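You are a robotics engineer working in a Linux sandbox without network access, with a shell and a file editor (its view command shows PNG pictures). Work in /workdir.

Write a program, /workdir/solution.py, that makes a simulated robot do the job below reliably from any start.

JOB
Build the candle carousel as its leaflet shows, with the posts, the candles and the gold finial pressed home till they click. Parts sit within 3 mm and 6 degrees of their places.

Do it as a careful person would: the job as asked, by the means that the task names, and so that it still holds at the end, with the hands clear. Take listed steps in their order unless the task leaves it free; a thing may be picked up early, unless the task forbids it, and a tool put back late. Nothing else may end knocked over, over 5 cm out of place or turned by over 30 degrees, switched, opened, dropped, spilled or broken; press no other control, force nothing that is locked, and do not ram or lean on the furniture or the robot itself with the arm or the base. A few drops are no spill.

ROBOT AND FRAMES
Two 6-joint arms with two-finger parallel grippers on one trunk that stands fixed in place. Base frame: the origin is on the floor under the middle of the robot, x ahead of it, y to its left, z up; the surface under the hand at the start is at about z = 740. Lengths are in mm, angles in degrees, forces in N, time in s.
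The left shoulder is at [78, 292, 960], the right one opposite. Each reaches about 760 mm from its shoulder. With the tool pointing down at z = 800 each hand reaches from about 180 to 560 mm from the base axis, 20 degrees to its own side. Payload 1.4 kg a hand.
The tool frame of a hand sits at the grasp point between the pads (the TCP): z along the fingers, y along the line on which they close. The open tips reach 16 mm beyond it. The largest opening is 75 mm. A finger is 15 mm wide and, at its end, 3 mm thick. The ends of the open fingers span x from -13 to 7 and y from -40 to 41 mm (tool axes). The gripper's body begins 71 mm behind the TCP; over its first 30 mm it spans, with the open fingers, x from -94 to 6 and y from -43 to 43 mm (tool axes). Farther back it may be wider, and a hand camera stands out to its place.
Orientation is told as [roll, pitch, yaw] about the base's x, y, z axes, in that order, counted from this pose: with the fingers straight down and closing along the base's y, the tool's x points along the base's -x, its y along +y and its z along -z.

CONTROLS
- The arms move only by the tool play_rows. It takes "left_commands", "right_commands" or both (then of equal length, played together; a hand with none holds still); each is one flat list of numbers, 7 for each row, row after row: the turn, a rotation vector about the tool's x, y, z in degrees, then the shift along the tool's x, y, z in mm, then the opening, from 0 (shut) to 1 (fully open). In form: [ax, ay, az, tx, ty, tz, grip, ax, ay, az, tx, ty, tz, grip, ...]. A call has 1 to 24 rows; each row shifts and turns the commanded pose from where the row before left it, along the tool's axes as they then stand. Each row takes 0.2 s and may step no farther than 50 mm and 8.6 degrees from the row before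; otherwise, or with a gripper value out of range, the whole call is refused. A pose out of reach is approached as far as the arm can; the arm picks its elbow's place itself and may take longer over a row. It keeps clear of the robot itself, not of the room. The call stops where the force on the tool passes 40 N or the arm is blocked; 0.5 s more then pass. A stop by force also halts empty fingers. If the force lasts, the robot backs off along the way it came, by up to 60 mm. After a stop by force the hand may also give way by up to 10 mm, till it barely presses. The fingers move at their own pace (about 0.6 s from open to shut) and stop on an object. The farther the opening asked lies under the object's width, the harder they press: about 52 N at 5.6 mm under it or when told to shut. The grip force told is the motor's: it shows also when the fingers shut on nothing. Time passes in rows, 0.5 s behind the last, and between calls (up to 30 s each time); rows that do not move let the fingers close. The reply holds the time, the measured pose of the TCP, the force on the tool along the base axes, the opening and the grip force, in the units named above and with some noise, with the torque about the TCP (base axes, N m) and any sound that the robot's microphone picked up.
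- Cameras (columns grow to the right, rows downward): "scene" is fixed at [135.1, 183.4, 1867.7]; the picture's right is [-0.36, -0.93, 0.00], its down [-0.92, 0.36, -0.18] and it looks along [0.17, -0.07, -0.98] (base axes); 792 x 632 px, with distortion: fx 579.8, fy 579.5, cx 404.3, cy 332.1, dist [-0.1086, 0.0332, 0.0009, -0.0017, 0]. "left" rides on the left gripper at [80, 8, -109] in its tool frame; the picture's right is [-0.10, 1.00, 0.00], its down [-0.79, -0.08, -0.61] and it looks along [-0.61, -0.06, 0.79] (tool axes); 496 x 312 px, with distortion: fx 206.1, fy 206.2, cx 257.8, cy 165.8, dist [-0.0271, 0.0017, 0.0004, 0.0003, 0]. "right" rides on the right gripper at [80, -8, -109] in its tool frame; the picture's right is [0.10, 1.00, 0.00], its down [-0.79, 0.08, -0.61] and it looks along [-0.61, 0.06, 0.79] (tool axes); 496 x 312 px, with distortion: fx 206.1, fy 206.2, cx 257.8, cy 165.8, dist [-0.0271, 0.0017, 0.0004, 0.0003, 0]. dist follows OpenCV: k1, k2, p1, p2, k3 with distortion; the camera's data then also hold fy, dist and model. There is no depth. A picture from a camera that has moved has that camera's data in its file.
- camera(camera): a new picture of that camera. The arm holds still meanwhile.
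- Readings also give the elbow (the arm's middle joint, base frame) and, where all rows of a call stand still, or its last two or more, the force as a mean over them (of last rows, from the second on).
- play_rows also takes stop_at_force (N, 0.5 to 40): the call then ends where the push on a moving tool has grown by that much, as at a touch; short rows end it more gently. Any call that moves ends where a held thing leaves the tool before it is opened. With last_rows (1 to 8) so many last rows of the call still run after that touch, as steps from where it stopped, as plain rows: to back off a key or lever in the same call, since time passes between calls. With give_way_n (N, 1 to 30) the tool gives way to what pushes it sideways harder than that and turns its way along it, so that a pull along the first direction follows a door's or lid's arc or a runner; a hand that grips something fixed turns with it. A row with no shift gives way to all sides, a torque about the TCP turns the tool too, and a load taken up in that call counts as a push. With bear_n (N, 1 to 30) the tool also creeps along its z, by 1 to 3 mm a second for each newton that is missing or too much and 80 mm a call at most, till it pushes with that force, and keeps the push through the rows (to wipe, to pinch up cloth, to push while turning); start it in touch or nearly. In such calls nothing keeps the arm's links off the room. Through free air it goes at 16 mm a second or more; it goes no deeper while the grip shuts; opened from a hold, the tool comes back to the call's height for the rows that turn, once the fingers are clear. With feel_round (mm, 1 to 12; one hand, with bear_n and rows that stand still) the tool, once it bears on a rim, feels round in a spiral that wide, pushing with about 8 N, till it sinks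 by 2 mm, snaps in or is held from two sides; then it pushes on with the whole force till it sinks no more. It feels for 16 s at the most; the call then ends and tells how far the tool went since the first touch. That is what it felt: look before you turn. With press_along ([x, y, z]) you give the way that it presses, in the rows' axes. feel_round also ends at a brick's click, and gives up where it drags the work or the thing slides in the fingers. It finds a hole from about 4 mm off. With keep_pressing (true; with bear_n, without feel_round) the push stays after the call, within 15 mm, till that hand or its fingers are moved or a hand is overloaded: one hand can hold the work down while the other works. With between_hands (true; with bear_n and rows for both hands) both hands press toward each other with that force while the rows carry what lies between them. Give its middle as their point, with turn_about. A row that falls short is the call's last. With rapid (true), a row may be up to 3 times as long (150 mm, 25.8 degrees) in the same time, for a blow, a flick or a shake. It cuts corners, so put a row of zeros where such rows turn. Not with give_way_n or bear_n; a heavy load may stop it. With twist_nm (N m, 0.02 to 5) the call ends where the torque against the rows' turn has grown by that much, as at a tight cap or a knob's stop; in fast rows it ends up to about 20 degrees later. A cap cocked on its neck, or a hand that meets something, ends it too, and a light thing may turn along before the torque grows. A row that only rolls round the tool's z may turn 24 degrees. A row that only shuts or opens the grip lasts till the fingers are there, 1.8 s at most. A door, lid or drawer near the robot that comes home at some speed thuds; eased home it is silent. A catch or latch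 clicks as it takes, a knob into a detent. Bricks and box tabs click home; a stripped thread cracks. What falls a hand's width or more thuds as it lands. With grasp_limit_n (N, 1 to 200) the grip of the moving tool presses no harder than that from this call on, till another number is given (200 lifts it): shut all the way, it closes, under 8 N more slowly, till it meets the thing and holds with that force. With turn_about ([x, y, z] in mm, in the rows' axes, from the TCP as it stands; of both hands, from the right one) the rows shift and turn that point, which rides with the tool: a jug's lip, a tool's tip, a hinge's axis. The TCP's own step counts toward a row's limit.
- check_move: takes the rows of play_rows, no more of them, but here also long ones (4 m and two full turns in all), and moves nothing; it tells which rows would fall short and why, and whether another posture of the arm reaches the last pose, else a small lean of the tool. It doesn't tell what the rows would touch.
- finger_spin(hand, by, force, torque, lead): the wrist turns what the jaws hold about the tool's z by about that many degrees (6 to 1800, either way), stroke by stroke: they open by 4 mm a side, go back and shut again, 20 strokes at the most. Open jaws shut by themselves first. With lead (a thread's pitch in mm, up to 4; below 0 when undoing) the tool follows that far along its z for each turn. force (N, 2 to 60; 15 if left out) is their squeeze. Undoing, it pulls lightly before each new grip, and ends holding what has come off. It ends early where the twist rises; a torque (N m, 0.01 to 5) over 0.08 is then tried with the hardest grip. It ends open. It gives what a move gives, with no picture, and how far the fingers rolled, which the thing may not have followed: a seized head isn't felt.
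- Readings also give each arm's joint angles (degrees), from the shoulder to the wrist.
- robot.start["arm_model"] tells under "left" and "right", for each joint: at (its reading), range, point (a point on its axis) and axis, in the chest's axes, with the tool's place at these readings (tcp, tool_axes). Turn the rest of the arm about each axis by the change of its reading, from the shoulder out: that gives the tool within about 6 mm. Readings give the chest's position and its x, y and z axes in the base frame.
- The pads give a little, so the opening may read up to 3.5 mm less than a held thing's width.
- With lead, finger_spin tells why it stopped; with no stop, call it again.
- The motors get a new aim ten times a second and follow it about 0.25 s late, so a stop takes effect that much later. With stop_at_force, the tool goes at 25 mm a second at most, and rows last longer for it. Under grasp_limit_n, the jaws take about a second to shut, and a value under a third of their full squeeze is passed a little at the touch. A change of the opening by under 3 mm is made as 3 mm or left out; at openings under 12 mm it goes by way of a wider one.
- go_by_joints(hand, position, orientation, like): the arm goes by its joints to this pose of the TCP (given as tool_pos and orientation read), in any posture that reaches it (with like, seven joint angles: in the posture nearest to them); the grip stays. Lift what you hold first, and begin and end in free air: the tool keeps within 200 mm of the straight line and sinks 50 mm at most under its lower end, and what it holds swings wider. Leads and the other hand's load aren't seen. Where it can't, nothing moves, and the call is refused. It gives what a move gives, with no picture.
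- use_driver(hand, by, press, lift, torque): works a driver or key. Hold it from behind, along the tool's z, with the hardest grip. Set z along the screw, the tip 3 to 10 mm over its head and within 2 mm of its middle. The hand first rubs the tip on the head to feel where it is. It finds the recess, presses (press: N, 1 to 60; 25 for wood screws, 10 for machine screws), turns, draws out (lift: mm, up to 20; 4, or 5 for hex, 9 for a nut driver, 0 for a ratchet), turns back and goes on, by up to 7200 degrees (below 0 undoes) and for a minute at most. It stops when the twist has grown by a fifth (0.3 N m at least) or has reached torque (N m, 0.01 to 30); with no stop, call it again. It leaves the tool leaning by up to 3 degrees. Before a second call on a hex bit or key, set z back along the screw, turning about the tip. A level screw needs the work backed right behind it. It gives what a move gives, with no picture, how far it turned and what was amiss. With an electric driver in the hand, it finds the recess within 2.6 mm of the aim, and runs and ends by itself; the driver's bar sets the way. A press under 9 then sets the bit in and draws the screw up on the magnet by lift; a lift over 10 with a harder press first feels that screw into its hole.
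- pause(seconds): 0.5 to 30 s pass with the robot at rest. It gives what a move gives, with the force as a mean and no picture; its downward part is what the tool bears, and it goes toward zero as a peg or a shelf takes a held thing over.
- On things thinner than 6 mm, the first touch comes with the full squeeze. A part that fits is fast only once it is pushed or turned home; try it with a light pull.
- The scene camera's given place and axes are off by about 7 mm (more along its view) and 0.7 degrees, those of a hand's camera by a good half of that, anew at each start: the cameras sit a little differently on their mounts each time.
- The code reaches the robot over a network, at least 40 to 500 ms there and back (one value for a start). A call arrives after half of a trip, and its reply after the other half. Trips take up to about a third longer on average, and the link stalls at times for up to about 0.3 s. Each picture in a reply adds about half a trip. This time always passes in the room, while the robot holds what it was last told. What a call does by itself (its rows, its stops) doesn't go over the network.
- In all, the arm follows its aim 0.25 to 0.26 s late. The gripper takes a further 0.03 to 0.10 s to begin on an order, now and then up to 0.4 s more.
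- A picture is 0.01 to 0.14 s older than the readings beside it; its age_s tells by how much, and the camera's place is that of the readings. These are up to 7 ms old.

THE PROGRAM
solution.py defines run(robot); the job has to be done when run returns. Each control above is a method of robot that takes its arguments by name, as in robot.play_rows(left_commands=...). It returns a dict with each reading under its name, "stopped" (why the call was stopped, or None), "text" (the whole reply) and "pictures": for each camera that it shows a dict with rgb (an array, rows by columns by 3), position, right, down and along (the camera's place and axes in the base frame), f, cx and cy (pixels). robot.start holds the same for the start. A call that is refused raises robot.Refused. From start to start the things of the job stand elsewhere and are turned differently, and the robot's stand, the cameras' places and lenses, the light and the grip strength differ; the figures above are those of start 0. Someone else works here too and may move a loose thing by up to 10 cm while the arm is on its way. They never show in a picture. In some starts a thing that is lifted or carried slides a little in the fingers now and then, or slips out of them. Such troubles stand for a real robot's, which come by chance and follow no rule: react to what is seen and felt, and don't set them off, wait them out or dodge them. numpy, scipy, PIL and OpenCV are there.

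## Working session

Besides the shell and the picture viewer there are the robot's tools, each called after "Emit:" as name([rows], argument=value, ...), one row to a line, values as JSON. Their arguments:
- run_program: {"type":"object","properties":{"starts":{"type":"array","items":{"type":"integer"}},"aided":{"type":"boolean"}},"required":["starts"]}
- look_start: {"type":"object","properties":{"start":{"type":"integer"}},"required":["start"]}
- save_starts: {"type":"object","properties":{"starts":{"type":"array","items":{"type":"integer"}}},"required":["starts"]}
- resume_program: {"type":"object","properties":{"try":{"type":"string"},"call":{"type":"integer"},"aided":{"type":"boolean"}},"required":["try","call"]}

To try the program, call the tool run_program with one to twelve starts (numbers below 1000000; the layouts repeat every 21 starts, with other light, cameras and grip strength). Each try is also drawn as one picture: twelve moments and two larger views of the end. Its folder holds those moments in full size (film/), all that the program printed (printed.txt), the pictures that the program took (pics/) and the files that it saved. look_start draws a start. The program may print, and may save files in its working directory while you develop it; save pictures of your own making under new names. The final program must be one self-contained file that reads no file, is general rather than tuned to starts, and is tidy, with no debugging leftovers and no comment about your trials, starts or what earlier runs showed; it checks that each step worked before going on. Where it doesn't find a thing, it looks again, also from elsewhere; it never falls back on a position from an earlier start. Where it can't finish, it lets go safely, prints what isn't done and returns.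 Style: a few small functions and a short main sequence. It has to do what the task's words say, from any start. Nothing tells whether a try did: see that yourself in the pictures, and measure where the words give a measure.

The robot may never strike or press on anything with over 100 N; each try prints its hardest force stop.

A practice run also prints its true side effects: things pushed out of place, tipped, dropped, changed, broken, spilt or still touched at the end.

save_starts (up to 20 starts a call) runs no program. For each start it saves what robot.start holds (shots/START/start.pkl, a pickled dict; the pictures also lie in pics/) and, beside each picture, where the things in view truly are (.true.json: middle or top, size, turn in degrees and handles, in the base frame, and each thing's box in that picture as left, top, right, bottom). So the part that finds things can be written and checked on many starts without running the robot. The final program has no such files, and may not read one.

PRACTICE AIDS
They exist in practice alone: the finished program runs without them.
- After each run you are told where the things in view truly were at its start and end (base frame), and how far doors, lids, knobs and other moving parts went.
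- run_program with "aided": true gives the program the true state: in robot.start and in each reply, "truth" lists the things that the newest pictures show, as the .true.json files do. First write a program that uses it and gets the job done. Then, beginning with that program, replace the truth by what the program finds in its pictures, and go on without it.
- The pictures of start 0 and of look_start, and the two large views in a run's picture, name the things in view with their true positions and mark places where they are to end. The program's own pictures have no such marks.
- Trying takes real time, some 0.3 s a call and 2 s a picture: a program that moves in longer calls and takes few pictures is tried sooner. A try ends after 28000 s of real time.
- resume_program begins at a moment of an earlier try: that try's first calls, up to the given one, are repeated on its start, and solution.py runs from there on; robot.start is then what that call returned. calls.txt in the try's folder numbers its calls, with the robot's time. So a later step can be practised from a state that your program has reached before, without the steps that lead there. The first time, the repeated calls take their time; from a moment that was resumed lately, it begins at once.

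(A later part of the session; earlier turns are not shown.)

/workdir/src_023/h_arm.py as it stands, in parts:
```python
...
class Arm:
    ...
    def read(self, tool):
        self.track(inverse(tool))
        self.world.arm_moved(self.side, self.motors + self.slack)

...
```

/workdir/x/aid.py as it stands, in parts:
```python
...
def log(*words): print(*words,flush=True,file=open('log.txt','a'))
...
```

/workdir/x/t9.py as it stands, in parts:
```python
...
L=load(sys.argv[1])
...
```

```bash
cd /workdir && cat src/l_shop.py src/m_work.py
```

```text
# ---------------------------------------------------------------- looking round

class Trouble(Exception):
    """A step did not go as planned."""


THINGS = BIG + ["toadstool 1", "toadstool 2", "tree", "finial", "post 1", "post 2"] + [f"candle {k}" for k in range(1, 5)]
LOOKOUTS = [(440, 230), (480, -200), (400, 450), (330, 30), (560, 40), (330, -400), (570, 400), (570, -380), (260, 280)]
SAFE_HEIGHT = TABLE + 190


class Shop:
    """The robot at the table, with what it knows."""

    def __init__(self, robot):
        self.robot, self.world = robot, World(robot.start)
        self.arms = {side: Arm(robot, self.world, side) for side in SIDES}
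        self.parked, self.hands_seen, self.clicked, self.last_seen, self.tried = set(), set(), set(), {}, Counter()

    def travel(self, side, T, floor=TABLE, step=36.0):
        """Takes a hand and what it holds to pose T, round everything else."""
        world, arm = self.world, self.arms[side]
        held = world.children(side)
        load = carry(world.relative(side, held[0]), world.shape(held[0]).skin[::3]) if held else ()
        room = Room(world, side, max(T[0, 3], arm.pose()[0, 3]) + 35, floor)
        way = room.route(arm.pose(), T, hand_shape(side, round(max(arm.opening, arm.width))), load)
        if way is None:
            raise Trouble(f"the {side} hand has no free way")
        self.parked.discard(side)
        reply = arm.glide(way, step)
        log('   travel', side, len(way), 'err', gap(T, arm.pose())[:3], 't', reply['t'], heard(reply))  #D
        if reply["stopped"] or np.linalg.norm(gap(T, arm.pose())[:3]) > 25:
            raise Trouble(f"the {side} hand did not arrive")

    def try_travel(self, side, T):
        with suppress(Trouble):
            self.travel(side, T)
            return True
        return False

    def back_off(self, side):
        """Draws a hand away from the work: straight up if it holds a part, else the roomiest way."""
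        arm, held = self.arms[side], self.world.children(side)
        T, hand = arm.pose(), self.world.hands[side]
        room = Room(self.world, side, T[0, 3] + 35)
        ways = [(0, rise_from(held[0])), (0, 20)] if held else [(65, 0), (35, 35), (0, 60), (0, 35), (30, 0)]
        ends = [lifted(T @ pose([0, 0, -back]), up) for back, up in ways]
        narrows = [min(room.clearance(nudged(T, gap(T, X) * share), hand) for share in (0.3, 0.6, 1)) for X in ends]
        if max(narrows) > -50:
            arm.move(ends[np.argmax(np.minimum(narrows, 0 if held else 30))], step=12)

    def park(self, *sides):
        for side in sides:
            if side not in self.parked:
                bearing = (105 if side == "left" else -105) * DEG
                self.travel(side, pose(SHOULDERS[side] + rz(bearing) @ [290, 0, 75], facing(bearing, 15 * DEG)))
                self.parked.add(side)

    def use(self, side):
        """Clears the table for one arm."""
        self.park(*(other for other in SIDES if other != side))
        return self.arms[side]

    def view(self, point, distance, floor=TABLE):
        """Points one hand's camera at a place from about this distance. Gives that hand's side."""
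        options = []
        for side in (side for side in SIDES if not self.world.children(side)):
            room, hand = Room(self.world, side, 0, floor), hand_shape(side, 75)
            bearing = np.arctan2(*(point - SHOULDERS[side])[1::-1])
            for tilt, aside, farther in product((0, 12, 25, 40), (0, -25, 25, -50, 50), (1, 1.2, 1.5)):
                R, ray = (facing(bearing + aside * DEG, angle * DEG) for angle in (tilt, tilt + 20))
                T = pose(point - farther * distance * ray[:, 2] - R @ self.world.stated_mount[side][:3, 3], R)
                cost = abs(tilt - 20) + abs(aside) / 2 + 100 * farther + np.linalg.norm(point - SHOULDERS[side]) / 5
                options.append((cost, room, hand, T))
        for _, room, hand, T in sorted(options, key=lambda option: option[0]):
            if room.reserve(T)[1] > 8 and room.clearance(T, hand) > 22:
                self.use(room.side).opening = 75
                self.travel(room.side, T, floor)
                return room.side
        raise Trouble("no hand can look there")

    def picture(self, side):
        """A picture from a hand's camera, or with side "scene" from the fixed one."""
        if side == "scene":
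            return Picture(self.robot.camera(camera=side)["pictures"][side], self.world.tints[side])
        picture, state = self.arms[side].picture(), (side, round(self.arms[side].width / 12))
        if state not in self.hands_seen:
            self.hands_seen.add(state)
            self.world.observe(picture, side + " camera", side)
        return picture

    def look(self, side, *names, spins=()):
        """Brings the poses of some things up to date. Gives, for those in view, the share that was found.

        spins tells which of them may have turned on the spot, and by how many degrees."""
        world, picture, camera, shares = self.world, self.picture(side), side + " camera", {}
        out, before = [], freeze(self)  #D
        for name in names:
            e, e2 = world.relative(camera, name), world.relative(world.parent[name], name)  #D
            if world.parent[name] == side and kind(name) in LONG:
                world.follow_slide(picture, camera, name)
            shares[name] = world.observe(picture, camera, name)
            if name in spins and find_spin(world, picture, camera, name, spins[name]):
                shares[name] = world.observe(picture, camera, name)
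            if shares[name] is not None: out.append(f'{name} {shares[name]:.2f} ' + '%.1f/%.1f' % tuple(np.linalg.norm(carry(a, world.shape(name).middle) - carry(b, world.shape(name).middle)) for a, b in ((e, world.relative(camera, name)), (e2, world.relative(world.parent[name], name)))))  #D
        snap(self, side, 'look', before=before, names=names, spins=spins); log('   look', len(LOG) - 1, ', '.join(out))  #D
        return {name: share for name, share in shares.items() if share is not None}

    def follow_up(self, picture, camera, name):
        """Looks for a thing that does not show as expected: it may have turned on the spot, or moved.

        A mounted part is given up only where a hand's camera shows what it sat on, and the seat empty."""
        world, parent, nearby = self.world, self.world.parent[name], camera != "scene camera"
        if kind(name) in FIGURES and parent == "turntable" and nearby:
            find_spin(world, picture, camera, parent, 180)
        elif name == "fan":
            find_spin(world, picture, camera, name, 23)
        found = world.observe(picture, camera, name)
        if found is None or found >= (0.25 if parent else FOUND):
            return
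        if "base" in world.chain(parent):
            gone = found < 0.15 and (world.observe(picture, camera, parent) or 0) >= FOUND
        else:
            gone = not search(world, picture, camera, name) and found < 0.2 and not parent
        if gone and nearby and not world.children(name):
            self.lose(name)

    def survey(self, side):
        """Checks everything that a camera shows, and looks for what is missing or has moved."""
        world, picture, camera = self.world, self.picture(side), side + " camera"
        before = freeze(self)  #D
        shares = {name: world.observe(picture, camera, name) for name in self.known()}
        log('   survey', side, len(LOG), ', '.join(f'{n} {f:.2f}' for n, f in shares.items() if f is not None))  #D
        for name, found in shares.items():
            if found is not None and found < FOUND and world.parent[name] not in SIDES and name not in self.clicked:
                self.follow_up(picture, camera, name)
        for name in self.missing():
            search(world, picture, camera, name)
        if side == "scene" and "base" in world.parent and not world.children("base"):
            find_spin(world, picture, camera, "base", 90)
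            world.observe(picture, camera, "base")
        snap(self, side, 'survey', before=before)  #D

    def known(self):
        """The things whose places are known, each after what it stands on."""
        return sorted((name for name in THINGS if name in self.world.parent), key=lambda name: len(self.world.chain(name)))

    def missing(self):
        return [name for name in THINGS if name not in self.world.parent]

    def lose(self, name):
        self.last_seen[name] = self.world.pose(name)[:2, 3]
        self.world.forget(name)

    def find_missing(self, first=()):
        """Looks from one place after the other until everything is found."""
        for point in [*(self.last_seen[name] for name in self.missing() if name in self.last_seen), *first, *LOOKOUTS]:
            if self.missing():
                with suppress(Trouble):
                    self.survey(self.view(np.r_[point, TABLE], 340, SAFE_HEIGHT))

    def take_stock(self):
        self.survey("scene")
        self.park(*SIDES)
        for name in self.world.children(None):
            self.lose(name)
        self.world.reset("scene camera", SCENE_DOUBT)
        self.survey("scene")
        for point in LOOKOUTS[:2]:
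            self.survey(self.view(np.r_[point, TABLE], 340, SAFE_HEIGHT))
        self.find_missing([self.world.pose("block")[:2, 3]] if "block" in self.world.parent else [])

    def inspect(self, name):
        """Looks closely at a thing that does not simply stand on the table, to be sure how it lies."""
        side = self.view(carry(self.world.pose(name), self.world.shape(name).middle), 200)
        self.lose(name)
        self.survey(side)
        if name not in self.world.parent:
            raise Trouble(f"the {name} is not where it was")


# ---------------------------------------------------------------- handling parts

class Handler(Shop):
    """Takes parts and puts them down."""

    def landmarks(self, name, foot=None):
        """The other things on the same foot as this one, or on a given foot; candles only beside what is not red."""
        foot, red = foot or self.world.chain(name)[-1], kind(name) in ("candle", "toadstool")
        return [other for other in self.known() if other != name and self.world.chain(other)[-1] == foot
                and (kind(other) != "candle" or other in self.clicked and not red)]

    def held(self):
        """The part in the fingers, if any."""
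        for side, arm in self.arms.items():
            for name in self.world.children(side):
                if arm.width > PARTS[kind(name)].width - 4.5:
                    return name
                print(f"the {name} slipped out of the fingers")
                log('SLIPPED', name, arm.pose()[:3, 3], heard(arm.reply))  #D
                self.lose(name)
        return None

    def reach_for(self, name, side, T):
        """Brings the open fingers round a part, to pose T as the part stands now."""
        world, arm = self.world, self.use(side)
        arm.opening, on_part = PARTS[kind(name)].width + GAPE, inv(world.pose(name)) @ T
        room, hand = Room(world, side, T[0, 3] + 35), hand_shape(side, arm.opening)
        stands = [room.within_reach(lifted(T @ pose([0, 0, -back]), up))
                  for back, up in ((90, 0), (50, 40), (0, 75), (65, 0), (0, 50), (0, 35))]
        stands = (X for X in sorted(stands, key=lambda X: -min(room.clearance(X, hand), 15))
                  if room.route(X, T, hand) is not None and room.route(arm.pose(), X, hand) is not None)
        self.travel(side, next(stands, lifted(T, LIFT)))
        shares = self.look(side, *self.landmarks(name), name, spins={"fan": 23})
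        if shares.get(name, max(shares.values(), default=0)) < (GLIMPSED if world.parent[name] else FOUND):
            raise Trouble(f"the {name} is not where it was")
        self.travel(side, world.pose(name) @ on_part, step=15)
        if self.look(side, *self.landmarks(name), name).get(name, 1) < 0.2:
            raise Trouble(f"the {name} is not between the fingers")
        if arm.settle(world.pose(name) @ on_part) > 6:
            raise Trouble(f"the fingers did not get round the {name}")

    def hold_as(self, name, side, middle, R, doubt=0.0):
        """Takes a part to be gripped at a point of the tool's frame, with its axes R known to within doubt degrees."""
        up = PARTS[kind(name)].height * R[:, 2]
        self.world.put(name, side, pose(middle * [1, 0, 1] - up, R), doubts(0))
        self.world.loosen(name, np.r_[0.7, 0.3, 0.7, np.hypot([0.5, 1.2, 0.5], doubt) * DEG], up)

    def close_on(self, name, side):
        """Shuts the fingers, which centres the part between them and lays it flat against them.

        Tells by how many degrees it lay askew."""
        arm, part = self.arms[side], PARTS[kind(name)]
        arm.grip(0)
        log('   width', arm.width, arm.reply[side + '_grip_force'], heard(arm.reply))  #D
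        if not -4 < arm.width - part.width < 2.5:
            arm.grip(part.width + GAPE)
            raise Trouble(f"the fingers did not close on the {name}")
        L, flat = self.world.relative(side, name), np.array([1, 0, 1])
        R = swing(L[:3, 2], unit(L[:3, 2] * flat)) @ L[:3, :3]
        if name == "bridge":
            R = swing(R[:, 0], unit(R[:, 0] * flat)) @ R
        self.hold_as(name, side, carry(L, part.height * UP), R)
        self.world.handled.add(name)
        return abs(np.arcsin(L[1, 2])) / DEG

    def find_hold(self, name, pitches=(0, -15, 15, -30, 30)):
        """Tries the ways in which a part can have turned in the fingers, and keeps the one that a picture shows."""
        world, side, options = self.world, self.world.parent[name], []
        picture, camera, L = self.picture(side), side + " camera", world.relative(side, name)
        middle, across = carry(L, PARTS[kind(name)].height * UP), np.cross([0, 1, 0], L[:3, 2])
        for pitch, skew in product(pitches, (0, -15, 15, -30, 30)):
            way = middle, ry(pitch * DEG) @ turn(skew * DEG * across) @ L[:3, :3], 5 * bool(skew)
            self.hold_as(name, side, *way)
            world.allow_slip(name)
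            fit = world.fit(picture, camera, name)
            options.append(((fit[3] if fit else 0) - 0.003 * (abs(pitch) + abs(skew)), way))
        score, way = max(options, key=lambda option: option[0])
        log('   find hold', '%.2f' % score, '%.2f' % options[0][0], turn_of(way[1] @ L[:3, :3].T) / DEG)  #D
        self.hold_as(name, side, *(way if score > 0.3 else options[0][1]))
        world.allow_slip(name)
        if name == "fan":
            find_spin(world, picture, camera, name, 23)
        if (world.observe(picture, camera, name) or 0) < GLIMPSED:
            raise Trouble(f"the {name} sits badly in the fingers")

    def check_grip(self, name):
        if self.held() != name:
            raise Trouble(f"the {name} is lost")

    def check_hold(self, name, *others, spins=()):
        """Makes sure that a part is still in the fingers and finds how it sits there. Gives the others' shares."""
        self.check_grip(name)
        shares = self.look(self.world.parent[name], *others, name, spins=spins)
        if shares.pop(name, 1) < FOUND:
            self.find_hold(name)
        return shares

    def take(self, name, grip):
        self.tried[name, grip.side, grip.lean] += 1
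        self.reach_for(name, grip.side, grip.pick)
        askew, arm = self.close_on(name, grip.side), self.arms[grip.side]
        clear = self.world.pose(name)[2, 3] + lift_for(name)
        arm.move(lifted(arm.pose(), lift_for(name)), step=10)
        log('   lifted', arm.width, 'askew %.0f' % askew, heard(arm.reply))  #D
        self.check_grip(name)
        if askew > 7:
            self.find_hold(name, pitches=[0])
        self.check_hold(name, spins={"fan": 23})
        log('   in hand', D(gap(self.world.anchor[name], self.world.relative(grip.side, name))))  #D
        if (short := clear - self.world.pose(name)[2, 3]) > 10:
            arm.move(lifted(arm.pose(), short), step=10)
            self.check_hold(name)

    def let_go(self, name, side, parent, local, deviations):
        """Opens the fingers on a part that now rests at a pose in its parent, and draws the hand back."""
        self.arms[side].relax()
        self.arms[side].grip(PARTS[kind(name)].width + GAPE)
        self.world.put(name, parent, local, deviations)
        self.back_off(side)

    def carrying(self, name, S, T):
        """The tool's pose, turned as near to T as can be, that gives the held part the place and the axis of S."""
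        L = self.world.relative(self.world.parent[name], name)
        R = T[:3, :3] @ L[:3, :3]
        R = swing(R[:, 2], S[:3, 2]) @ R
        if name == "bridge":
            R = swing(R[:, 0], S[:3, 0] * np.sign(S[:3, 0] @ R[:, 0])) @ R
        return pose(S[:3, 3], R) @ inv(L)

    def set_down(self, name, poses):
        """Puts the held part on the table, in the first of these poses that the hand can give it."""
        side = self.world.parent[name]
        arm = self.arms[side]
        for P in poses:
            T = placing(self.world, name, P, 25)[1]
            if T is not None and self.try_travel(side, lifted(T, 25)):
                break
        else:
            raise Trouble(f"there is no place for the {name}")
        with suppress(Trouble):
            self.check_hold(name)
        self.check_grip(name)
        arm.follow(arm.line(lifted(self.carrying(name, P, T), -3), 4))
        here = self.world.pose(name)
        rest = pose(np.r_[here[:2, 3], P[2, 3]], swing(here[:3, 2], P[:3, 2]) @ here[:3, :3])
        self.let_go(name, side, None, rest, doubts([4, 4, 0.4], 0.2 if P[2, 2] > 0.7 else 2, 5))
        self.look(side, name)
```

```bash
cd /workdir && cat src/n_seat.py
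```

```text
# ---------------------------------------------------------------- seating a part

# The spots that are tried in turn round the place where a seat seems to be: away from the arm, and to its left.
TRIES = [(0, 0), (0, 0), (-2.2, 0), (2.2, 0), (0, 0)]
CREEP_SCATTER = {0: 0.1 * DEG, 2: 0.2 * DEG, 3: 0.22 * DEG, 4: 0.14 * DEG, 5: 0.14 * DEG}
DIP = np.eye(6)[1]


class Seating:
    """Brings the held part into one seat."""

    def __init__(self, handler, name, parent, seat):
        self.handler, self.world, self.name, self.parent, self.seat = handler, handler.world, name, parent, seat
        self.side, self.part = handler.world.parent[name], PARTS[kind(name)]
        self.arm, self.shift, self.stance = handler.arms[self.side], np.zeros(3), None

    def target(self, height):
        return pose(self.shift) @ self.world.pose(self.parent) @ pose(self.seat + height * UP)

    def goal(self, height):
        return self.handler.carrying(self.name, self.target(height), self.stance)

    def off(self):
        """Where the part's foot is from its seat."""
        return self.world.relative(self.parent, self.name)[:3, 3] - self.seat

    def say(self, tag):  #D
        w, r = self.world, self.arm.reply; L = w.relative(self.parent, self.name)  #D
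        log('   ', tag, self.off() @ w.pose(self.parent)[:3, :3].T @ rz(self.arm.motors[0]), 'tilt %.1f' % (np.hypot(*L[:2, 2]) / DEG), 'yaw %.1f' % (np.arctan(L[1, 0] / L[0, 0]) / DEG) if self.name == 'bridge' else '', 'F', np.round(r.get(self.side + '_mean force', r[self.side + '_contact_force'])), 't', r['t'], heard(r))  #D

    def look(self, spin=0):
        """Looks at the part and at the carousel. Gives the number of the carousel's parts that showed."""
        spins = {"turntable": spin} if spin and kind(self.name) in FIGURES else ()
        shares = self.handler.check_hold(self.name, *self.handler.landmarks(self.name, "base"), spins=spins)
        shown = [share >= FOUND for name, share in shares.items() if kind(name) not in FIGURES]
        if shown and not any(shown):
            raise Trouble("the base is not where it was")
        return sum(shown)

    def approach(self):
        """Brings the part above its seat; by way of a look from farther back if it hides the carousel from there."""
        above = lifted(self.stance, self.part.travel + 22)
        back = pose(80 * unit(above[:3, :3] @ self.world.stated_mount[self.side][:3, 3] * [1, 1, 0])) @ above
        self.handler.travel(self.side, above)
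        shown = self.look(spin=60)
        if shown < (2 if self.world.children("base") else 1) and self.handler.try_travel(self.side, back):
            shown += self.look()
            self.handler.travel(self.side, above)
            self.look()
        if not shown:
            raise Trouble("the base does not show")

    def landing(self, q, rim):
        """By how much the part misses at a rim, and leans, if the shoulder alone lowers it from joint angles q;
        and the angle that the shoulder has to go for each mm."""
        marks = np.array([(*socket, 0) for socket in SOCKETS] if self.name == "bridge" else [(0, 0, 0)])
        seat, L = inv(self.target(rim)), self.world.relative(self.side, self.name)
        now, lower = (seat @ self.world.tool_at(self.side, q + angle * DIP) @ L for angle in (0, 0.01))
        fall = now[2, 3] - lower[2, 3]
        there = nudged(now, gap(now, lower) * now[2, 3] / fall)
        return np.r_[(carry(there, marks) - np.sign(now[0, 0]) * marks)[:, :2].ravel(), 15 * there[:2, 2]], 0.01 / fall

    def miss(self, rim):
        """By how many mm the part would miss at a rim if it were lowered from where it is."""
        miss = self.landing(self.arm.motors + self.arm.slack, rim)[0]
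        return np.hypot(miss[:-2:2], miss[1:-2:2]).max()

    def line_up(self, rim):
        """Corrects the aim with one joint at a time. Tells whether there was anything to correct."""
        for count in range(5):
            q, options = self.arm.motors + self.arm.slack, []
            miss = self.landing(q, rim)[0]
            log('      miss', miss, 'z %.1f' % self.off()[2])  #D
            if self.miss(rim) < self.part.aim or self.off()[2] < rim + 2:
                return count > 0
            for joint, scatter in CREEP_SCATTER.items():
                rate = (self.landing(q + np.eye(6)[joint] * 1e-3, rim)[0] - miss) * 1e3
                angle = np.clip(-rate @ miss / (rate @ rate), -DEG, DEG)
                options.append((np.sum((miss + rate * angle) ** 2) + rate @ rate * scatter ** 2, joint, angle))
            log('      creep', min(options)[1] + 1, '%.2f' % (min(options)[2] / DEG))  #D
            self.arm.creep(*min(options)[1:])
        return True

    def hover(self, rim, above):
        """Holds the part some way above a rim, so that the shoulder alone can lower it in. Tells whether it does."""
        q = self.world.solve(self.side, self.goal(rim))
        q -= above * self.landing(q, rim)[1] * DIP
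        if margin(q) < 1.5:
            return False
        self.arm.move(self.world.tool_at(self.side, q), step=6)
        self.say('hover')  #D
        self.look(spin=20)
        if self.miss(rim) < 9 and self.line_up(rim):
            self.look()
            self.line_up(rim)
        return self.miss(rim) < 2.5 * self.part.aim

    def sink(self, height, enough, step):
        """Lowers the part, with a light push if need be. Tells whether it got down far enough."""
        for beyond in (0, 7):
            self.arm.follow(self.arm.line(self.goal(height - beyond), step))
            self.say('sink')  #D
            self.handler.check_grip(self.name)
            if self.off()[2] < enough:
                return True
        return False

    def enter(self, rim):
        """Lowers the part past the rim and down to its seat. Tells whether it got there."""
        arm, loose = self.arm, 5 if self.part.clicks else 2.5
        arm.creep(1, (self.off()[2] - rim + 2.5) * self.landing(arm.motors, rim)[1])
        self.say('drop')  #D
        if not (self.sink(rim - 7.5, rim - 4.5, 2) and self.sink(-2.5, loose, 4)) or arm.clicked:
            return arm.clicked
        arm.relax()
        self.world.loosen(self.side + " play", 2 * PLAY)
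        self.look()
        self.say('in')  #D
        return arm.clicked or np.hypot(*self.off()[:2]) < 5 and self.off()[2] < loose + 1.5

    def thread(self, stance, spot):
        """One try to get the part into its seat, with the tool turned about as in this stance."""
        arm, planned, self.stance = self.arm, self.target(0)[:3, 3], stance
        self.approach()
        if np.linalg.norm(self.target(0)[:3, 3] - planned) > 10:
            log('   seat moved', self.target(0)[:3, 3] - planned)  #D
            return False
        if self.name == "bridge":
            arm.move(self.goal(self.part.travel + 8), step=6)
            self.look()
        rim, above = (17, 10) if self.name == "bridge" else (self.part.travel, 6)
        self.shift = rz(arm.motors[0]) @ [*spot, 0]
        if self.hover(rim, above) and self.enter(rim):
            return True
        self.say('MISS')  #D
        arm.move(lifted(arm.pose(), max(self.part.travel + 16 - self.off()[2], 5)), step=6)
        self.look(spin=60)
        return False

    def press(self):
        """Pushes the part down, harder and harder, till it clicks."""
        arm = self.arm
        q, foot, level = arm.motors + arm.slack, self.world.relative(self.side, self.name)[:3, 3], self.off()[2]
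        for newtons in (8, 15, 22, 28, 34, 40, 45, 50):
            if arm.clicked:
                break
            reply = arm.follow([q] * 2, [push(q, newtons - 3), push(q, newtons)], foot, 2)
            self.say(f'press {newtons}')  #D
            if reply["stopped"] or self.off()[2] < min(level, 0) - 5 - 0.35 * newtons:
                break

    def release(self):
        """Lets go, and checks that the part stays in its seat."""
        world, name, parent = self.world, self.name, self.parent
        R = world.relative(parent, name)[:3, :3]
        home, spin = pose(self.seat, swing(R[:, 2], UP) @ R), 0.5 if name == "bridge" else 5
        if self.arm.clicked and self.part.clicks:
            self.handler.clicked.add(name)
        self.handler.let_go(name, self.side, parent, home, doubts([0.8, 0.8, 2.5], 1.5, spin))
        shares = self.handler.look(self.side, *self.handler.landmarks(name), name, spins={name: 60} if name == "turntable" else ())
        off, seen = gap(world.anchor[name], world.relative(parent, name)), shares.get(name, 0) >= GLIMPSED
        log('   seated', name, D(off), 'clicked', self.arm.clicked, seen)  #D
        if self.arm.clicked or seen and np.hypot(*off[:2]) < 4 and off[2] < min(self.part.travel - 3, 8):
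            firm = self.arm.clicked or not self.part.clicks
            world.put(name, parent, nudged(world.anchor[name], off * [0, 0, not firm, 0, 0, 1]), doubts(0.35, 0.5, spin / 2))
        elif seen:
            world.put(name, None, world.pose(name), doubts(1, 1, spin))
            raise Trouble(f"the {name} does not sit right")
        else:
            self.handler.lose(name)
            raise Trouble(f"the {name} does not show in its seat")
```

```bash
cd /workdir && cat x/ed.py && cat x/l.sh && python3 -c "import pyflakes" ; python3 -c "import pycodestyle"; python3 -c "import pylint"; ls runs | tail -15; awk 'length>120 && !/#D$/ {print FILENAME": "FNR": "length}' src/*.py
```

```text
def sub(f,a,b):
    f='/workdir/src/'+f+'.py';s=open(f).read();assert s.count(a)==1,(f,s.count(a),a);open(f,'w').write(s.replace(a,b))
def between(f,a,b,new):
    f='/workdir/src/'+f+'.py';s=open(f).read();i=s.index(a);j=s.index(b,i) if b else len(s);open(f,'w').write(s[:i]+new+s[j:])
#!/bin/bash
# l.sh RUN [from [to]] : compact log (line numbers of the raw log)
sed -n "${2:-1},${3:-\$}p" runs/$1*/log.txt | sed 's/  */ /g; s/toadstool/toad/g; s/turntable/tt/g; s/\[ /[/g; s/candle /c/g; s/ \]/]/g' | grep -v "${X:-^ travel\|^ miss\|^ creep\|^ grasp\|^ width\|^ lifted}" | cut -c1-${W:-170}
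022_start26
022_start29
022_start9
023_start18
023_start19
023_start25
023_start27
023_start28
023_start31
023_start33
023_start37
023_start41
023_start43
023_start50
023_start78
src/b_shape.py: 86: 121
src/c_parts.py: 23: 126
src/c_parts.py: 39: 124
src/c_parts.py: 40: 123
src/c_parts.py: 45: 121
src/i_room.py: 15: 121
src/i_room.py: 40: 121
src/i_room.py: 77: 123
src/j_plan.py: 39: 121
src/j_plan.py: 105: 123
src/j_plan.py: 149: 121
src/k_find.py: 108: 123
src/k_find.py: 126: 124
src/k_find.py: 161: 125
src/l_shop.py: 9: 122
src/l_shop.py: 148: 123
src/n_seat.py: 162: 131
src/n_seat.py: 167: 125
src/o_build.py: 17: 124
src/o_build.py: 152: 124Traceback (most recent call last):
  File "<string>", line 1, in <module>
    import pyflakes
ModuleNotFoundError: No module named 'pyflakes'
Traceback (most recent call last):
  File "<string>", line 1, in <module>
    import pycodestyle
ModuleNotFoundError: No module named 'pycodestyle'
Traceback (most recent call last):
  File "<string>", line 1, in <module>
    import pylint
ModuleNotFoundError: No module named 'pylint'
```

```bash
cd /workdir && for r in runs/023*; do echo $r $(grep -c . $r/log.txt) ; grep -n "TROUBLE\|SLIPPED\|MISS" $r/log.txt | cut -c1-110 | head -14; done
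```

```text
runs/023_start18 565
200:    MISS [ 1.25 -0.27 10.39] tilt 0.6  F [-1. -0.  8.] t 358.2 
211:    MISS [ 1.81 -0.38 10.49] tilt 0.5  F [-1.  1. 11.] t 374.3 
309:    MISS [-0.48 -2.07  7.18] tilt 0.7  F [-3.  2.  6.] t 551.3 
398:    MISS [-4.58  2.26  3.37] tilt 6.6  F [-3. -4.  0.] t 699.4 
459:SLIPPED fan [ 400.19 -163.09  807.31] 
460:TROUBLE the fan is lost
480:SLIPPED fan [ 385.28 -172.44  809.49] 
481:TROUBLE the fan is lost
runs/023_start19 559
208:    MISS [ 2.84 -0.24  9.9 ] tilt 0.6  F [0. 1. 6.] t 357.7 
369:    MISS [0.87 0.26 8.72] tilt 1.3  F [-2. -4.  0.] t 597.5 
433:TROUBLE the fingers did not get round the bridge
runs/023_start25 534
235:    MISS [ 1.05 -0.18  9.67] tilt 0.4  F [2. 4. 7.] t 394.3 
246:    MISS [ 0.92 -0.33  9.24] tilt 0.6  F [2. 1. 6.] t 409.0 
469:TROUBLE the left hand did not arrive
runs/023_start27 510
258:    MISS [-0.04  0.72  8.42] tilt 0.3  F [3. 0. 6.] t 379.9 
300:    MISS [-0.16  0.37  8.18] tilt 0.2  F [-2. -0.  8.] t 429.2 
315:    MISS [ 0.85 -0.11  7.97] tilt 0.3  F [-0.  0.  8.] t 444.1 
runs/023_start28 508
264:    MISS [ 0.35 -2.78 10.78] tilt 0.8  F [-2. -0.  1.] t 440.1 
458:TROUBLE the left hand has no free way
runs/023_start31 587
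197:    MISS [ 1.25 -0.53  8.99] tilt 0.6  F [1. 3. 7.] t 321.4 
263:    MISS [ 2.15  0.64 11.18] tilt 0.8  F [-1. -0.  9.] t 403.1 
278:    MISS [ 1.44  0.57 10.35] tilt 0.4  F [-0.  0. 12.] t 420.7 
331:    MISS [1.54 1.86 7.76] tilt 0.6  F [-5. -3.  4.] t 489.3 
532:TROUBLE the base is not where it was
553:    MISS [ 3.57 -2.15  7.87] tilt 2.5  F [-0.  0.  3.] t 824.0 
runs/023_start33 578
168:    MISS [ 4.51 -1.22  6.12] tilt 1.2  F [-4. -4.  6.] t 330.7 
217:    MISS [ 0.97 -0.19  9.96] tilt 0.4  F [2. 2. 7.] t 411.6 
236:    MISS [ 1.68  0.07 10.86] tilt 0.5  F [4. 4. 8.] t 438.2 
396:    MISS [ 0.85 -0.01  8.41] tilt 0.6  F [-1. -1.  6.] t 762.8 
413:    MISS [0.88 0.64 8.55] tilt 0.3  F [ 0. -1.  6.] t 786.0 
449:SLIPPED bridge [271.89 146.3  803.45] 
450:TROUBLE the bridge is lost
runs/023_start37 556
62:TROUBLE the turntable is not where it was
422:TROUBLE the bridge is not where it was
429:TROUBLE the bridge is not where it was
runs/023_start41 477
265:    MISS [ 0.3  -0.27  8.04] tilt 0.3  F [-1.  1.  8.] t 475.7 
runs/023_start43 592
218:    MISS [ 2.55 -0.07 11.12] tilt 0.9  F [2. 2. 7.] t 347.3 
233:    MISS [ 1.8  -0.57 10.02] tilt 0.6  F [2. 1. 7.] t 364.6 
244:    MISS [0.79 0.39 9.45] tilt 0.6  F [3. 2. 7.] t 379.9 
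255:    MISS [ 6.21  0.51 12.73] tilt 0.9  F [6. 5. 7.] t 396.1 
420:    MISS [-0.15 -0.05  7.72] tilt 0.1  F [1. 0. 8.] t 657.7 
runs/023_start50 603
80:TROUBLE the base is not where it was
261:    MISS [ 1.07  0.52 10.55] tilt 0.4  F [-5. -0. 10.] t 391.0 
369:    MISS [1.23 0.08 9.04] tilt 0.5  F [2. 4. 8.] t 541.2 
386:    MISS [ 1.19 -0.82  8.91] tilt 0.5  F [-2. -2.  5.] t 558.1 
567:    MISS [5.85 0.31 7.67] tilt 2.5  F [-4. -0.  5.] t 826.8 
runs/023_start78 711
208:    MISS [ 1.32 -0.67 10.27] tilt 0.5  F [-2. -1.  6.] t 344.7 
227:    MISS [ 0.24 -1.64  9.  ] tilt 0.5  F [-2. -0.  5.] t 367.4 
280:    MISS [-6.4  -1.34 14.18] tilt 0.7  F [ 2. -0.  2.] t 461.3 
502:    MISS [-3.83 -0.87 34.93] tilt 0.2  F [ 5. -2.  0.] t 803.5 
510:    MISS [-3.07  0.86 34.24] tilt 0.1  F [1. 1. 1.] t 811.0 
518:    MISS [-6.09 -0.25 34.91] tilt 0.3  F [ 4. -2.  1.] t 819.5 
536:    MISS [-3.18 -0.62 33.52] tilt 0.2  F [ 2. -1.  0.] t 835.9 
544:    MISS [-5.14 -0.18 34.23] tilt 0.1  F [ 0.  0. -1.] t 843.4 
546:TROUBLE the fan did not go into its seat
555:    MISS [-4.09 -1.07 34.49] tilt 0.2  F [ 3. -3.  1.] t 856.6 
563:    MISS [-2.64 -1.11 32.38] tilt 1.4  F [ 2. -1.  0.] t 864.9 
577:    MISS [-0.38  3.22 35.14] tilt 14.6  F [-2.  1. -1.] t 882.8 
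585:    MISS [-1.52  0.46 31.79] tilt 0.7  F [ 5. -2.  0.] t 891.7 
593:    MISS [-3.43 -0.16 34.06] tilt 0.1  F [ 2. -2.  1.] t 900.7 
```

```bash
cd /workdir && X='^ travel\|^ grasp\|^ width\|^ lifted' W=150 x/l.sh 023_start78 484 566
```

```text
 look 130 fan 0.79 2.7/0.1
 look 131 fan 0.78 2.4/0.1
 spin of fan -0 0.73 next 0.01
 look 132 fan 0.82 2.7/2.7
 in hand [2.5 0.23 -1.04 -1.37 0.23 -0.42]
 try fan (0, 0) 70
 look 133 base 0.79 1.4/0.0, tt 0.78 0.4/0.0, bridge 0.89 0.6/0.4, post 1 0.89 0.2/0.0, post 2 0.70 0.4/0.0, c1 0.75 0.1/0.1, c3 0.71 0.1/0.1, fan 0.8
 hover [-4.53 -0.36 35.24] tilt 0.1 F [5. -2. 0.] t 803.5 
 look 134 base 0.85 1.1/0.0, tt 0.72 0.4/0.0, bridge 0.90 0.3/0.2, post 1 0.86 0.1/0.0, post 2 0.78 0.3/0.0, c1 0.81 0.1/0.1, c3 0.87 0.1/0.1, toad 1 
 miss [2. -3.46 -0.06 0.06] z 34.9
 MISS [-3.83 -0.87 34.93] tilt 0.2 F [5. -2. 0.] t 803.5 
 look 135 base 0.88 1.3/0.0, tt 0.69 0.3/0.0, bridge 0.92 0.3/0.1, post 1 0.85 0.0/0.0, post 2 0.78 0.2/0.0, c1 0.64 0.0/0.0, c3 0.90 0.0/0.0, toad 1 
 try fan (0, 0) 70
 look 136 base 0.85 0.6/0.0, tt 0.76 0.2/0.0, bridge 0.85 0.2/0.1, post 1 0.75 0.1/0.0, post 2 0.58 0.1/0.0, c3 0.64 0.0/0.0, toad 1 0.64 0.0/0.0, tre
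 hover [-3.7 0.14 33.26] tilt 0.1 F [1. 1. 1.] t 811.0 
 look 137 base 0.89 0.6/0.0, tt 0.74 0.2/0.0, bridge 0.81 0.3/0.0, post 1 0.80 0.1/0.0, post 2 0.88 0.1/0.0, c3 0.78 0.0/0.0, toad 1 0.59 0.0/0.0, tre
 miss [0.17 -3.25 -0.04 0.02] z 34.2
 MISS [-3.07 0.86 34.24] tilt 0.1 F [1. 1. 1.] t 811.0 
 look 138 base 0.91 0.5/0.0, tt 0.69 0.4/0.0, bridge 0.83 0.6/0.1, post 1 0.76 0.1/0.0, post 2 0.80 0.2/0.0, c3 0.71 0.0/0.0, toad 1 0.65 0.0/0.0, tre
 try fan (-2.2, 0) 70
 look 139 base 0.95 0.2/0.0, tt 0.72 0.2/0.0, bridge 0.91 0.5/0.1, post 1 0.85 0.1/0.0, post 2 0.87 0.1/0.0, c3 0.69 0.1/0.0, toad 1 0.36 0.0/0.0, tre
 hover [-6.38 -0.31 35.27] tilt 0.2 F [4. -2. 1.] t 819.5 
 look 140 base 0.96 1.0/0.0, tt 0.72 0.2/0.0, bridge 0.83 0.4/0.1, post 1 0.81 0.1/0.0, post 2 0.85 0.2/0.0, c3 0.83 0.0/0.0, toad 1 0.48 0.0/0.0, tre
 miss [1.46 -3.7 -0.04 0.13] z 34.9
 MISS [-6.09 -0.25 34.91] tilt 0.3 F [4. -2. 1.] t 819.5 
 look 141 base 0.95 1.1/0.0, tt 0.69 0.3/0.0, bridge 0.87 0.5/0.0, post 1 0.83 0.0/0.0, post 2 0.91 0.2/0.0, c3 0.69 0.0/0.0, toad 1 0.33 0.0/0.0, tre
 try fan (2.2, 0) 70
 look 142 base 0.85 0.3/0.0, tt 0.74 0.1/0.0, bridge 0.94 0.4/0.0, post 1 0.81 0.1/0.0, post 2 0.81 0.0/0.0, toad 1 0.43 0.0/0.0, tree 1.00 0.0/0.0, f
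 hover [-2.9 -0.35 36.14] tilt 0.2 F [5. -2. 1.] t 827.9 
 look 143 base 0.89 1.1/0.0, tt 0.75 0.2/0.0, bridge 0.83 0.3/0.0, post 1 0.85 0.1/0.0, post 2 0.92 0.1/0.0, c3 0.75 0.0/0.0, toad 1 0.47 0.0/0.0, tre
 miss [1.95 -4.39 -0.06 0.06] z 36.0
 creep 3 -1.00
 miss [1.68 -3.45 -0.05 -0.] z 36.7
 creep 3 -0.92
 miss [1.97 -4.18 -0.05 -0.01] z 34.8
 look 144 base 0.96 0.4/0.0, tt 0.74 0.1/0.0, bridge 0.82 0.3/0.0, post 1 0.86 0.1/0.0, post 2 0.96 0.1/0.0, c3 0.87 0.0/0.0, toad 1 0.50 0.0/0.0, tre
 miss [1.67 -3.39 -0.05 -0.03] z 35.4
 creep 3 -0.90
 miss [1.56 -3.1 -0.04 -0.06] z 35.5
 creep 3 -0.83
 miss [2.3 -4.95 -0.06 -0.02] z 33.5
 MISS [-3.18 -0.62 33.52] tilt 0.2 F [2. -1. 0.] t 835.9 
 look 145 base 0.91 0.4/0.0, tt 0.72 0.2/0.0, bridge 0.88 0.4/0.0, post 1 0.82 0.1/0.0, post 2 0.80 0.2/0.0, c3 0.64 0.0/0.0, toad 1 0.53 0.0/0.0, tre
 try fan (0, 0) 70
 look 146 base 0.87 0.4/0.0, tt 0.74 0.1/0.0, bridge 0.94 0.3/0.0, post 1 0.79 0.1/0.0, post 2 0.69 0.1/0.0, toad 1 0.43 0.0/0.0, tree 0.93 0.0/0.0, f
 hover [-5.57 0.17 34.23] tilt 0.1 F [0. 0. -1.] t 843.4 
 look 147 base 0.93 0.9/0.0, tt 0.72 0.2/0.0, bridge 0.84 0.2/0.0, post 1 0.80 0.0/0.0, post 2 0.89 0.1/0.0, c3 0.78 0.0/0.0, toad 1 0.52 0.0/0.0, tre
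 miss [1.79 -4.89 -0.04 0.05] z 34.2
 MISS [-5.14 -0.18 34.23] tilt 0.1 F [0. 0. -1.] t 843.4 
 look 148 base 0.96 0.7/0.0, tt 0.70 0.2/0.0, bridge 0.89 0.3/0.0, post 1 0.83 0.1/0.0, post 2 0.90 0.1/0.0, c3 0.93 0.0/0.0, toad 1 0.54 0.0/0.0, tre
TROUBLE the fan did not go into its seat
 survey left 149 base 0.88, block 1.00, tt 0.79, bridge 0.97, post 1 0.90, fan 0.77
 survey scene 150 base 0.88, block 1.00, finial 0.97, tt 0.59, bridge 0.74, c1 0.63, c2 0.76, c4 0.80, toad 2 0.74, tree 0.73, fan 0.82
 try fan (0, 0) 70
 look 151 base 0.90 0.9/0.0, tt 0.77 0.3/0.0, bridge 0.93 0.2/0.0, post 1 0.87 0.1/0.0, post 2 0.86 0.1/0.0, c3 0.85 0.0/0.0, fan 0.74 0.0/0.0
 hover [-4.78 -0.65 34.32] tilt 0.2 F [3. -3. 1.] t 856.6 
 look 152 base 0.91 0.6/0.0, tt 0.67 0.2/0.0, bridge 0.90 0.2/0.0, post 1 0.86 0.1/0.0, post 2 0.84 0.1/0.0, c3 0.89 0.0/0.0, toad 1 0.73 0.0/0.0, tre
 miss [2.19 -3.69 -0.07 0.04] z 34.5
 MISS [-4.09 -1.07 34.49] tilt 0.2 F [3. -3. 1.] t 856.6 
 look 153 base 0.92 0.8/0.0, tt 0.65 0.2/0.0, bridge 0.93 0.2/0.0, post 1 0.85 0.1/0.0, post 2 0.86 0.1/0.0, c3 0.83 0.0/0.0, toad 1 1.00 0.0/0.0, tre
 try fan (0, 0) 70
 look 154 base 0.86 0.8/0.0, tt 0.74 0.1/0.0, bridge 0.95 0.2/0.0, post 1 0.77 0.1/0.0, post 2 0.91 0.0/0.0, c3 0.58 0.1/0.0, toad 1 0.60 0.0/0.0, tre
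 hover [-3.65 -0.8 32.79] tilt 0.2 F [2. -1. 0.] t 864.9 
 look 155 base 0.94 1.2/0.0, tt 0.74 0.3/0.0, bridge 0.84 0.5/0.0, post 1 0.83 0.2/0.0, post 2 0.93 0.0/0.0, c3 0.78 0.0/0.0, toad 1 0.60 0.0/0.0, tre
 miss [1.85 -2.18 0.1 -0.39] z 32.4
 MISS [-2.64 -1.11 32.38] tilt 1.4 F [2. -1. 0.] t 864.9 
 look 156 base 0.89 1.3/0.0, tt 0.69 0.2/0.0, bridge 0.84 0.3/0.0, post 1 0.87 0.0/0.0, post 2 0.90 0.1/0.0, c3 0.71 0.0/0.0, toad 1 0.43 0.0/0.0, tre
 try fan (-2.2, 0) 70
```

```bash
cd /workdir && X='^ zzz' W=150 x/l.sh 023_start18 448 505; echo; X='^ zzz' W=150 x/l.sh 023_start28 450 466; echo;  X='^ zzz' W=150 x/l.sh 023_start25 462 476
```

```text
 travel left 3 err [0.3 -2.18 2.14] t 807.0 
 spin of fan -0 0.65 next 0.08
 look 117 fan 0.81 3.5/0.2
 travel left 1 err [-4.21 -2.33 -0.81] t 811.8 
 look 118 fan 0.74 2.3/0.2
 grasp err [1.89 2.38 -1.5]
 grasp err [0.13 0.18 0.29]
 width 26.9 57.1 
 !! stopped in row 7 (left hand): the held thing left the tool; the commanded pose is now the measured one
 ASTRAY stopped in row 7 (left hand): the held thing left the tool; the commanded pose is now the measured one stopped in row 7 (left hand): the held 
 lifted 0.0 askew 0 
SLIPPED fan [400.19 -163.09 807.31] 
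TROUBLE the fan is lost
 survey left 119 base 0.94, block 0.99, post 1 0.73
 search fan 0.60 None [392.62 -172.27 751.97]
 survey scene 120 base 0.84, block 0.99, fan 0.98, finial 0.88, tt 0.75, bridge 0.93, post 1 0.84, post 2 0.75, c1 0.92, c2 0.76, c4 0.87, toad 1 0.81
 survey scene 121 base 0.85, block 0.99, fan 0.97, finial 0.82, tt 0.74, bridge 0.93, post 1 0.86, post 2 0.75, c1 0.89, c2 0.76, c4 0.87, toad 1 0.81
fan 88 right 44 t 824.4
 travel left 2 err [-1.34 -1.17 3.6] t 839.7 
 travel right 1 err [-1.49 2.92 2.93] t 849.4 
 spin of fan -0 0.70 next 0.11
 look 122 fan 0.82 0.1/0.2
 travel right 1 err [-2.94 -1.44 -1.55] t 854.9 
 look 123 fan 0.79 1.8/0.4
 grasp err [3.17 -0.54 1.61]
 grasp err [3.38 -0.17 1.8]
 grasp err [-0.98 -0.68 -2.86]
 grasp err [-0.48 1.51 1.43]
 width 27.7 58.4 
 !! stopped in row 12 (right hand): the held thing left the tool; the commanded pose is now the measured one
 ASTRAY stopped in row 12 (right hand): the held thing left the tool; the commanded pose is now the measured one stopped in row 12 (right hand): the h
 lifted 0.0 askew 0 
SLIPPED fan [385.28 -172.44 809.49] 
TROUBLE the fan is lost
 survey right 124 base 0.86, block 0.99, tt 0.80, bridge 1.00, post 1 0.86, c1 0.95, c3 0.86, toad 1 0.62, tree 0.90
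 search fan 0.64 None [402.45 -179.65 751.76]
 travel right 1 err [-2.21 -0.85 -3.67] t 881.2 
 survey scene 125 base 0.84, block 0.99, fan 0.92, finial 0.85, tt 0.70, bridge 0.93, post 1 0.83, post 2 0.73, c1 0.89, c2 0.71, c4 0.87, toad 1 0.84
 survey scene 126 base 0.82, block 0.99, fan 0.91, finial 0.85, tt 0.71, bridge 0.92, post 1 0.83, post 2 0.69, c1 0.92, c2 0.74, c4 0.84, toad 1 0.87
fan 89 right 35 t 881.2
 travel right 1 err [0.35 -0.65 1.57] t 892.9 
 spin of fan -0 0.71 next 0.08
 look 127 fan 0.82 0.8/0.1
 travel right 1 err [-1.98 -2.76 -1.] t 898.6 
 look 128 fan 0.75 0.3/0.0
 grasp err [1.82 2.46 1.03]
 grasp err [-0.64 -0.54 -0.9]
 width 28.6 58.1 
 lifted 28.6 askew 0 
 spin of fan -0 0.75 next 0.04
 look 129 fan 0.80 0.3/0.3
 in hand [0.03 -0. -0.31 -0.26 0.07 -0.84]
 try fan (0, 0) 71
 travel right 2 err [-0.12 -1.97 1.45] t 914.1 
 look 130 base 0.80 0.8/0.0, tt 0.78 1.0/0.0, bridge 0.99 0.3/0.1, post 2 0.81 0.2/0.0, fan 0.71 0.0/0.0
 hover [-2.25 -0.74 36.69] tilt 0.1 F [3. 2. 1.] t 918.5 
 look 131 base 0.83 0.4/0.0, tt 0.66 0.2/0.0, bridge 0.97 0.5/0.1, post 2 0.79 0.1/0.0, toad 2 0.70 0.0/0.0, tree 0.75 0.0/0.0, fan 0.63 0.0/0.0
 miss [0.84 -2.28 0.03 0.06] z 36.1

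 width 20.0 56.2 
 lifted 20.0 askew 0 
 look 120 finial 0.77 1.0/1.0
 in hand [-0.88 -0.04 0.25 -0.02 -0.53 -0.04]
 travel left 3 err [-0.46 0.27 1.9] t 767.7 
 look 121 finial 0.70 0.3/0.3
 look 122 finial 0.90 6.0/3.4
 survey scene 123 base 0.87, block 0.94, tt 0.39, bridge 0.81, c4 0.79, fan 0.86, toad 2 0.72, tree 0.36
TROUBLE the left hand has no free way
 survey left 124 base 0.94, block 0.96, finial 0.85, bridge 0.98, post 2 0.88, c2 0.93, fan 0.76
 survey scene 125 base 0.85, block 0.95, tt 0.39, bridge 0.81, fan 0.86, toad 2 0.68
 survey scene 126 base 0.86, block 0.95, tt 0.39, bridge 0.81, fan 0.86, toad 2 0.68
 travel left 2 err [1.13 -4.02 1.24] t 794.1 
 travel right 1 err [-1.12 -0.89 -1.11] t 802.9 
 survey right 127 base 0.69, block 1.00, tt 0.57, post 1 0.95, post 2 0.94, c2 0.82, toad 1 0.86, toad 2 0.83, tree 0.74
 search finial 0.75 None [356.85 -43.56 751.55]
finial 104 left 84 t 802.9

 survey left 120 base 0.59, tt 0.87, post 2 0.92, c2 0.91, c3 0.93, toad 1 0.69
 search finial 0.82 None [252.87 357.34 751.07]
finial 83 left 84 t 779.7
 travel left 1 err [0.57 2.29 0.77] t 786.0 
 look 121 finial 0.73 0.6/0.3
 ASTRAY None left hand out of reach, approached as far as the arm can: row 7 (row 7: the arm would meet the robot's body; short by 7.0 mm and 1.0 degr
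 travel left 1 err [6. 6.16 55.64] t 788.5 left hand out of reach, approached as far as the arm can: row 7 (row 7: the arm would meet the robot's body
TROUBLE the left hand did not arrive
 survey left 122 finial 0.62
 survey scene 123 base 0.85, block 0.97, finial 0.71, tt 0.43, bridge 0.83, c2 0.83, c4 0.93, fan 0.83, toad 2 0.79, tree 0.83
 survey scene 124 base 0.85, block 0.98, finial 0.79, tt 0.43, bridge 0.87, c2 0.91, c4 0.93, fan 0.84, toad 2 0.79, tree 0.78
 travel left 1 err [1.4 -0.19 -2.4] t 800.9 
 survey left 125 base 0.61, tt 0.83, post 2 0.91, c3 0.93
 search finial 0.79 None [253.8 357.3 750.96]
finial 78 left 56 t 800.9
```

```bash
cd /workdir && cat x/t9.py | head -30; python3 - <<'E'
import glob,re,collections
W=collections.defaultdict(list)
for r in sorted(glob.glob('runs/02[123]_*')):
    try: L=open(r+'/log.txt').read().split('\n')
    except: continue
    cur=None
    for i,l in enumerate(L):
        m=re.match(r'(turntable|toadstool|tree|post|candle|bridge|fan|finial)\b.*?(left|right) (-?\d+)',l)
        if m: cur=(m[1],int(m[3]))
        m=re.match(r'\s+width ([\d.]+)',l)
        if m and cur:
            slipped=any('SLIPPED' in x for x in L[i:i+6])
            W[cur[0]].append((float(m[1]),cur[1],'S' if slipped else '',r[5:]))
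for k,v in W.items():
    v.sort()
    print(k,len(v),'med',v[len(v)//2][0],'low',[(a,b,c,d) for a,b,c,d in v[:6]],'slips',[(a,b,d) for a,b,c,d in v if c])
E
```

```text
exec(open('/workdir/x/c1.py').read().rsplit("if __na"+"me__",1)[0])
L=load(sys.argv[1])
for i in map(int,sys.argv[2:]):
    e=L[i];W,A,_=pickle.loads(e['before']);a=A[e['side']];print(i,(a['motors']/DEG).round(1),'aim-m',((inverse(a['aim'])-a['motors'])/DEG).round(2),'way',a['way'],'lag',(a['lag'][1:4]/DEG).round(2).tolist())
turntable 32 med 10.8 low [(10.5, 30, '', '021_start15'), (10.5, 30, '', '022_start15'), (10.6, 20, '', '023_start19'), (10.6, 20, '', '023_start43'), (10.6, 30, '', '023_start27'), (10.7, 20, '', '022_start14')] slips []
toadstool 68 med 29.1 low [(28.8, 46, '', '022_start26'), (28.9, 46, '', '021_start10'), (28.9, 46, '', '021_start10'), (28.9, 46, '', '021_start10'), (28.9, 46, '', '021_start10'), (28.9, 46, '', '021_start15')] slips []
tree 32 med 24.1 low [(23.8, 46, '', '021_start15'), (23.8, 46, '', '022_start14'), (23.8, 46, '', '022_start29'), (23.9, 46, '', '021_start12'), (23.9, 46, '', '022_start24'), (23.9, 46, '', '023_start43')] slips []
post 67 med 16.7 low [(16.4, 25, '', '022_start22'), (16.4, 25, '', '022_start26'), (16.4, 25, '', '023_start41'), (16.5, 25, '', '023_start28'), (16.5, 25, '', '023_start33'), (16.5, 25, '', '023_start43')] slips []
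candle 144 med 12.9 low [(12.5, 25, '', '023_start27'), (12.6, 15, '', '022_start13'), (12.6, 15, '', '023_start50'), (12.6, 25, '', '021_start6'), (12.6, 25, '', '021_start6'), (12.6, 25, '', '022_start13')] slips []
bridge 36 med 27.0 low [(26.8, 35, '', '022_start14'), (26.9, 35, '', '022_start13'), (26.9, 35, '', '022_start24'), (26.9, 35, '', '022_start29'), (26.9, 42, '', '021_start15'), (26.9, 42, '', '021_start6')] slips [(27.1, 25, '023_start33'), (27.2, 15, '022_start21')]
fan 33 med 26.8 low [(20.0, 44, '', '023_start28'), (20.2, 44, '', '021_start7'), (26.6, 35, '', '023_start33'), (26.6, 44, '', '021_start12'), (26.6, 44, '', '021_start7'), (26.6, 44, '', '022_start11')] slips [(26.9, 35, '023_start18'), (27.7, 44, '023_start18')]
finial 57 med 20.2 low [(19.7, 25, '', '022_start29'), (19.7, 35, '', '022_start13'), (20.0, 25, '', '021_start10'), (20.0, 25, '', '021_start12'), (20.0, 25, '', '022_start26'), (20.0, 25, '', '023_start28')] slips []
```

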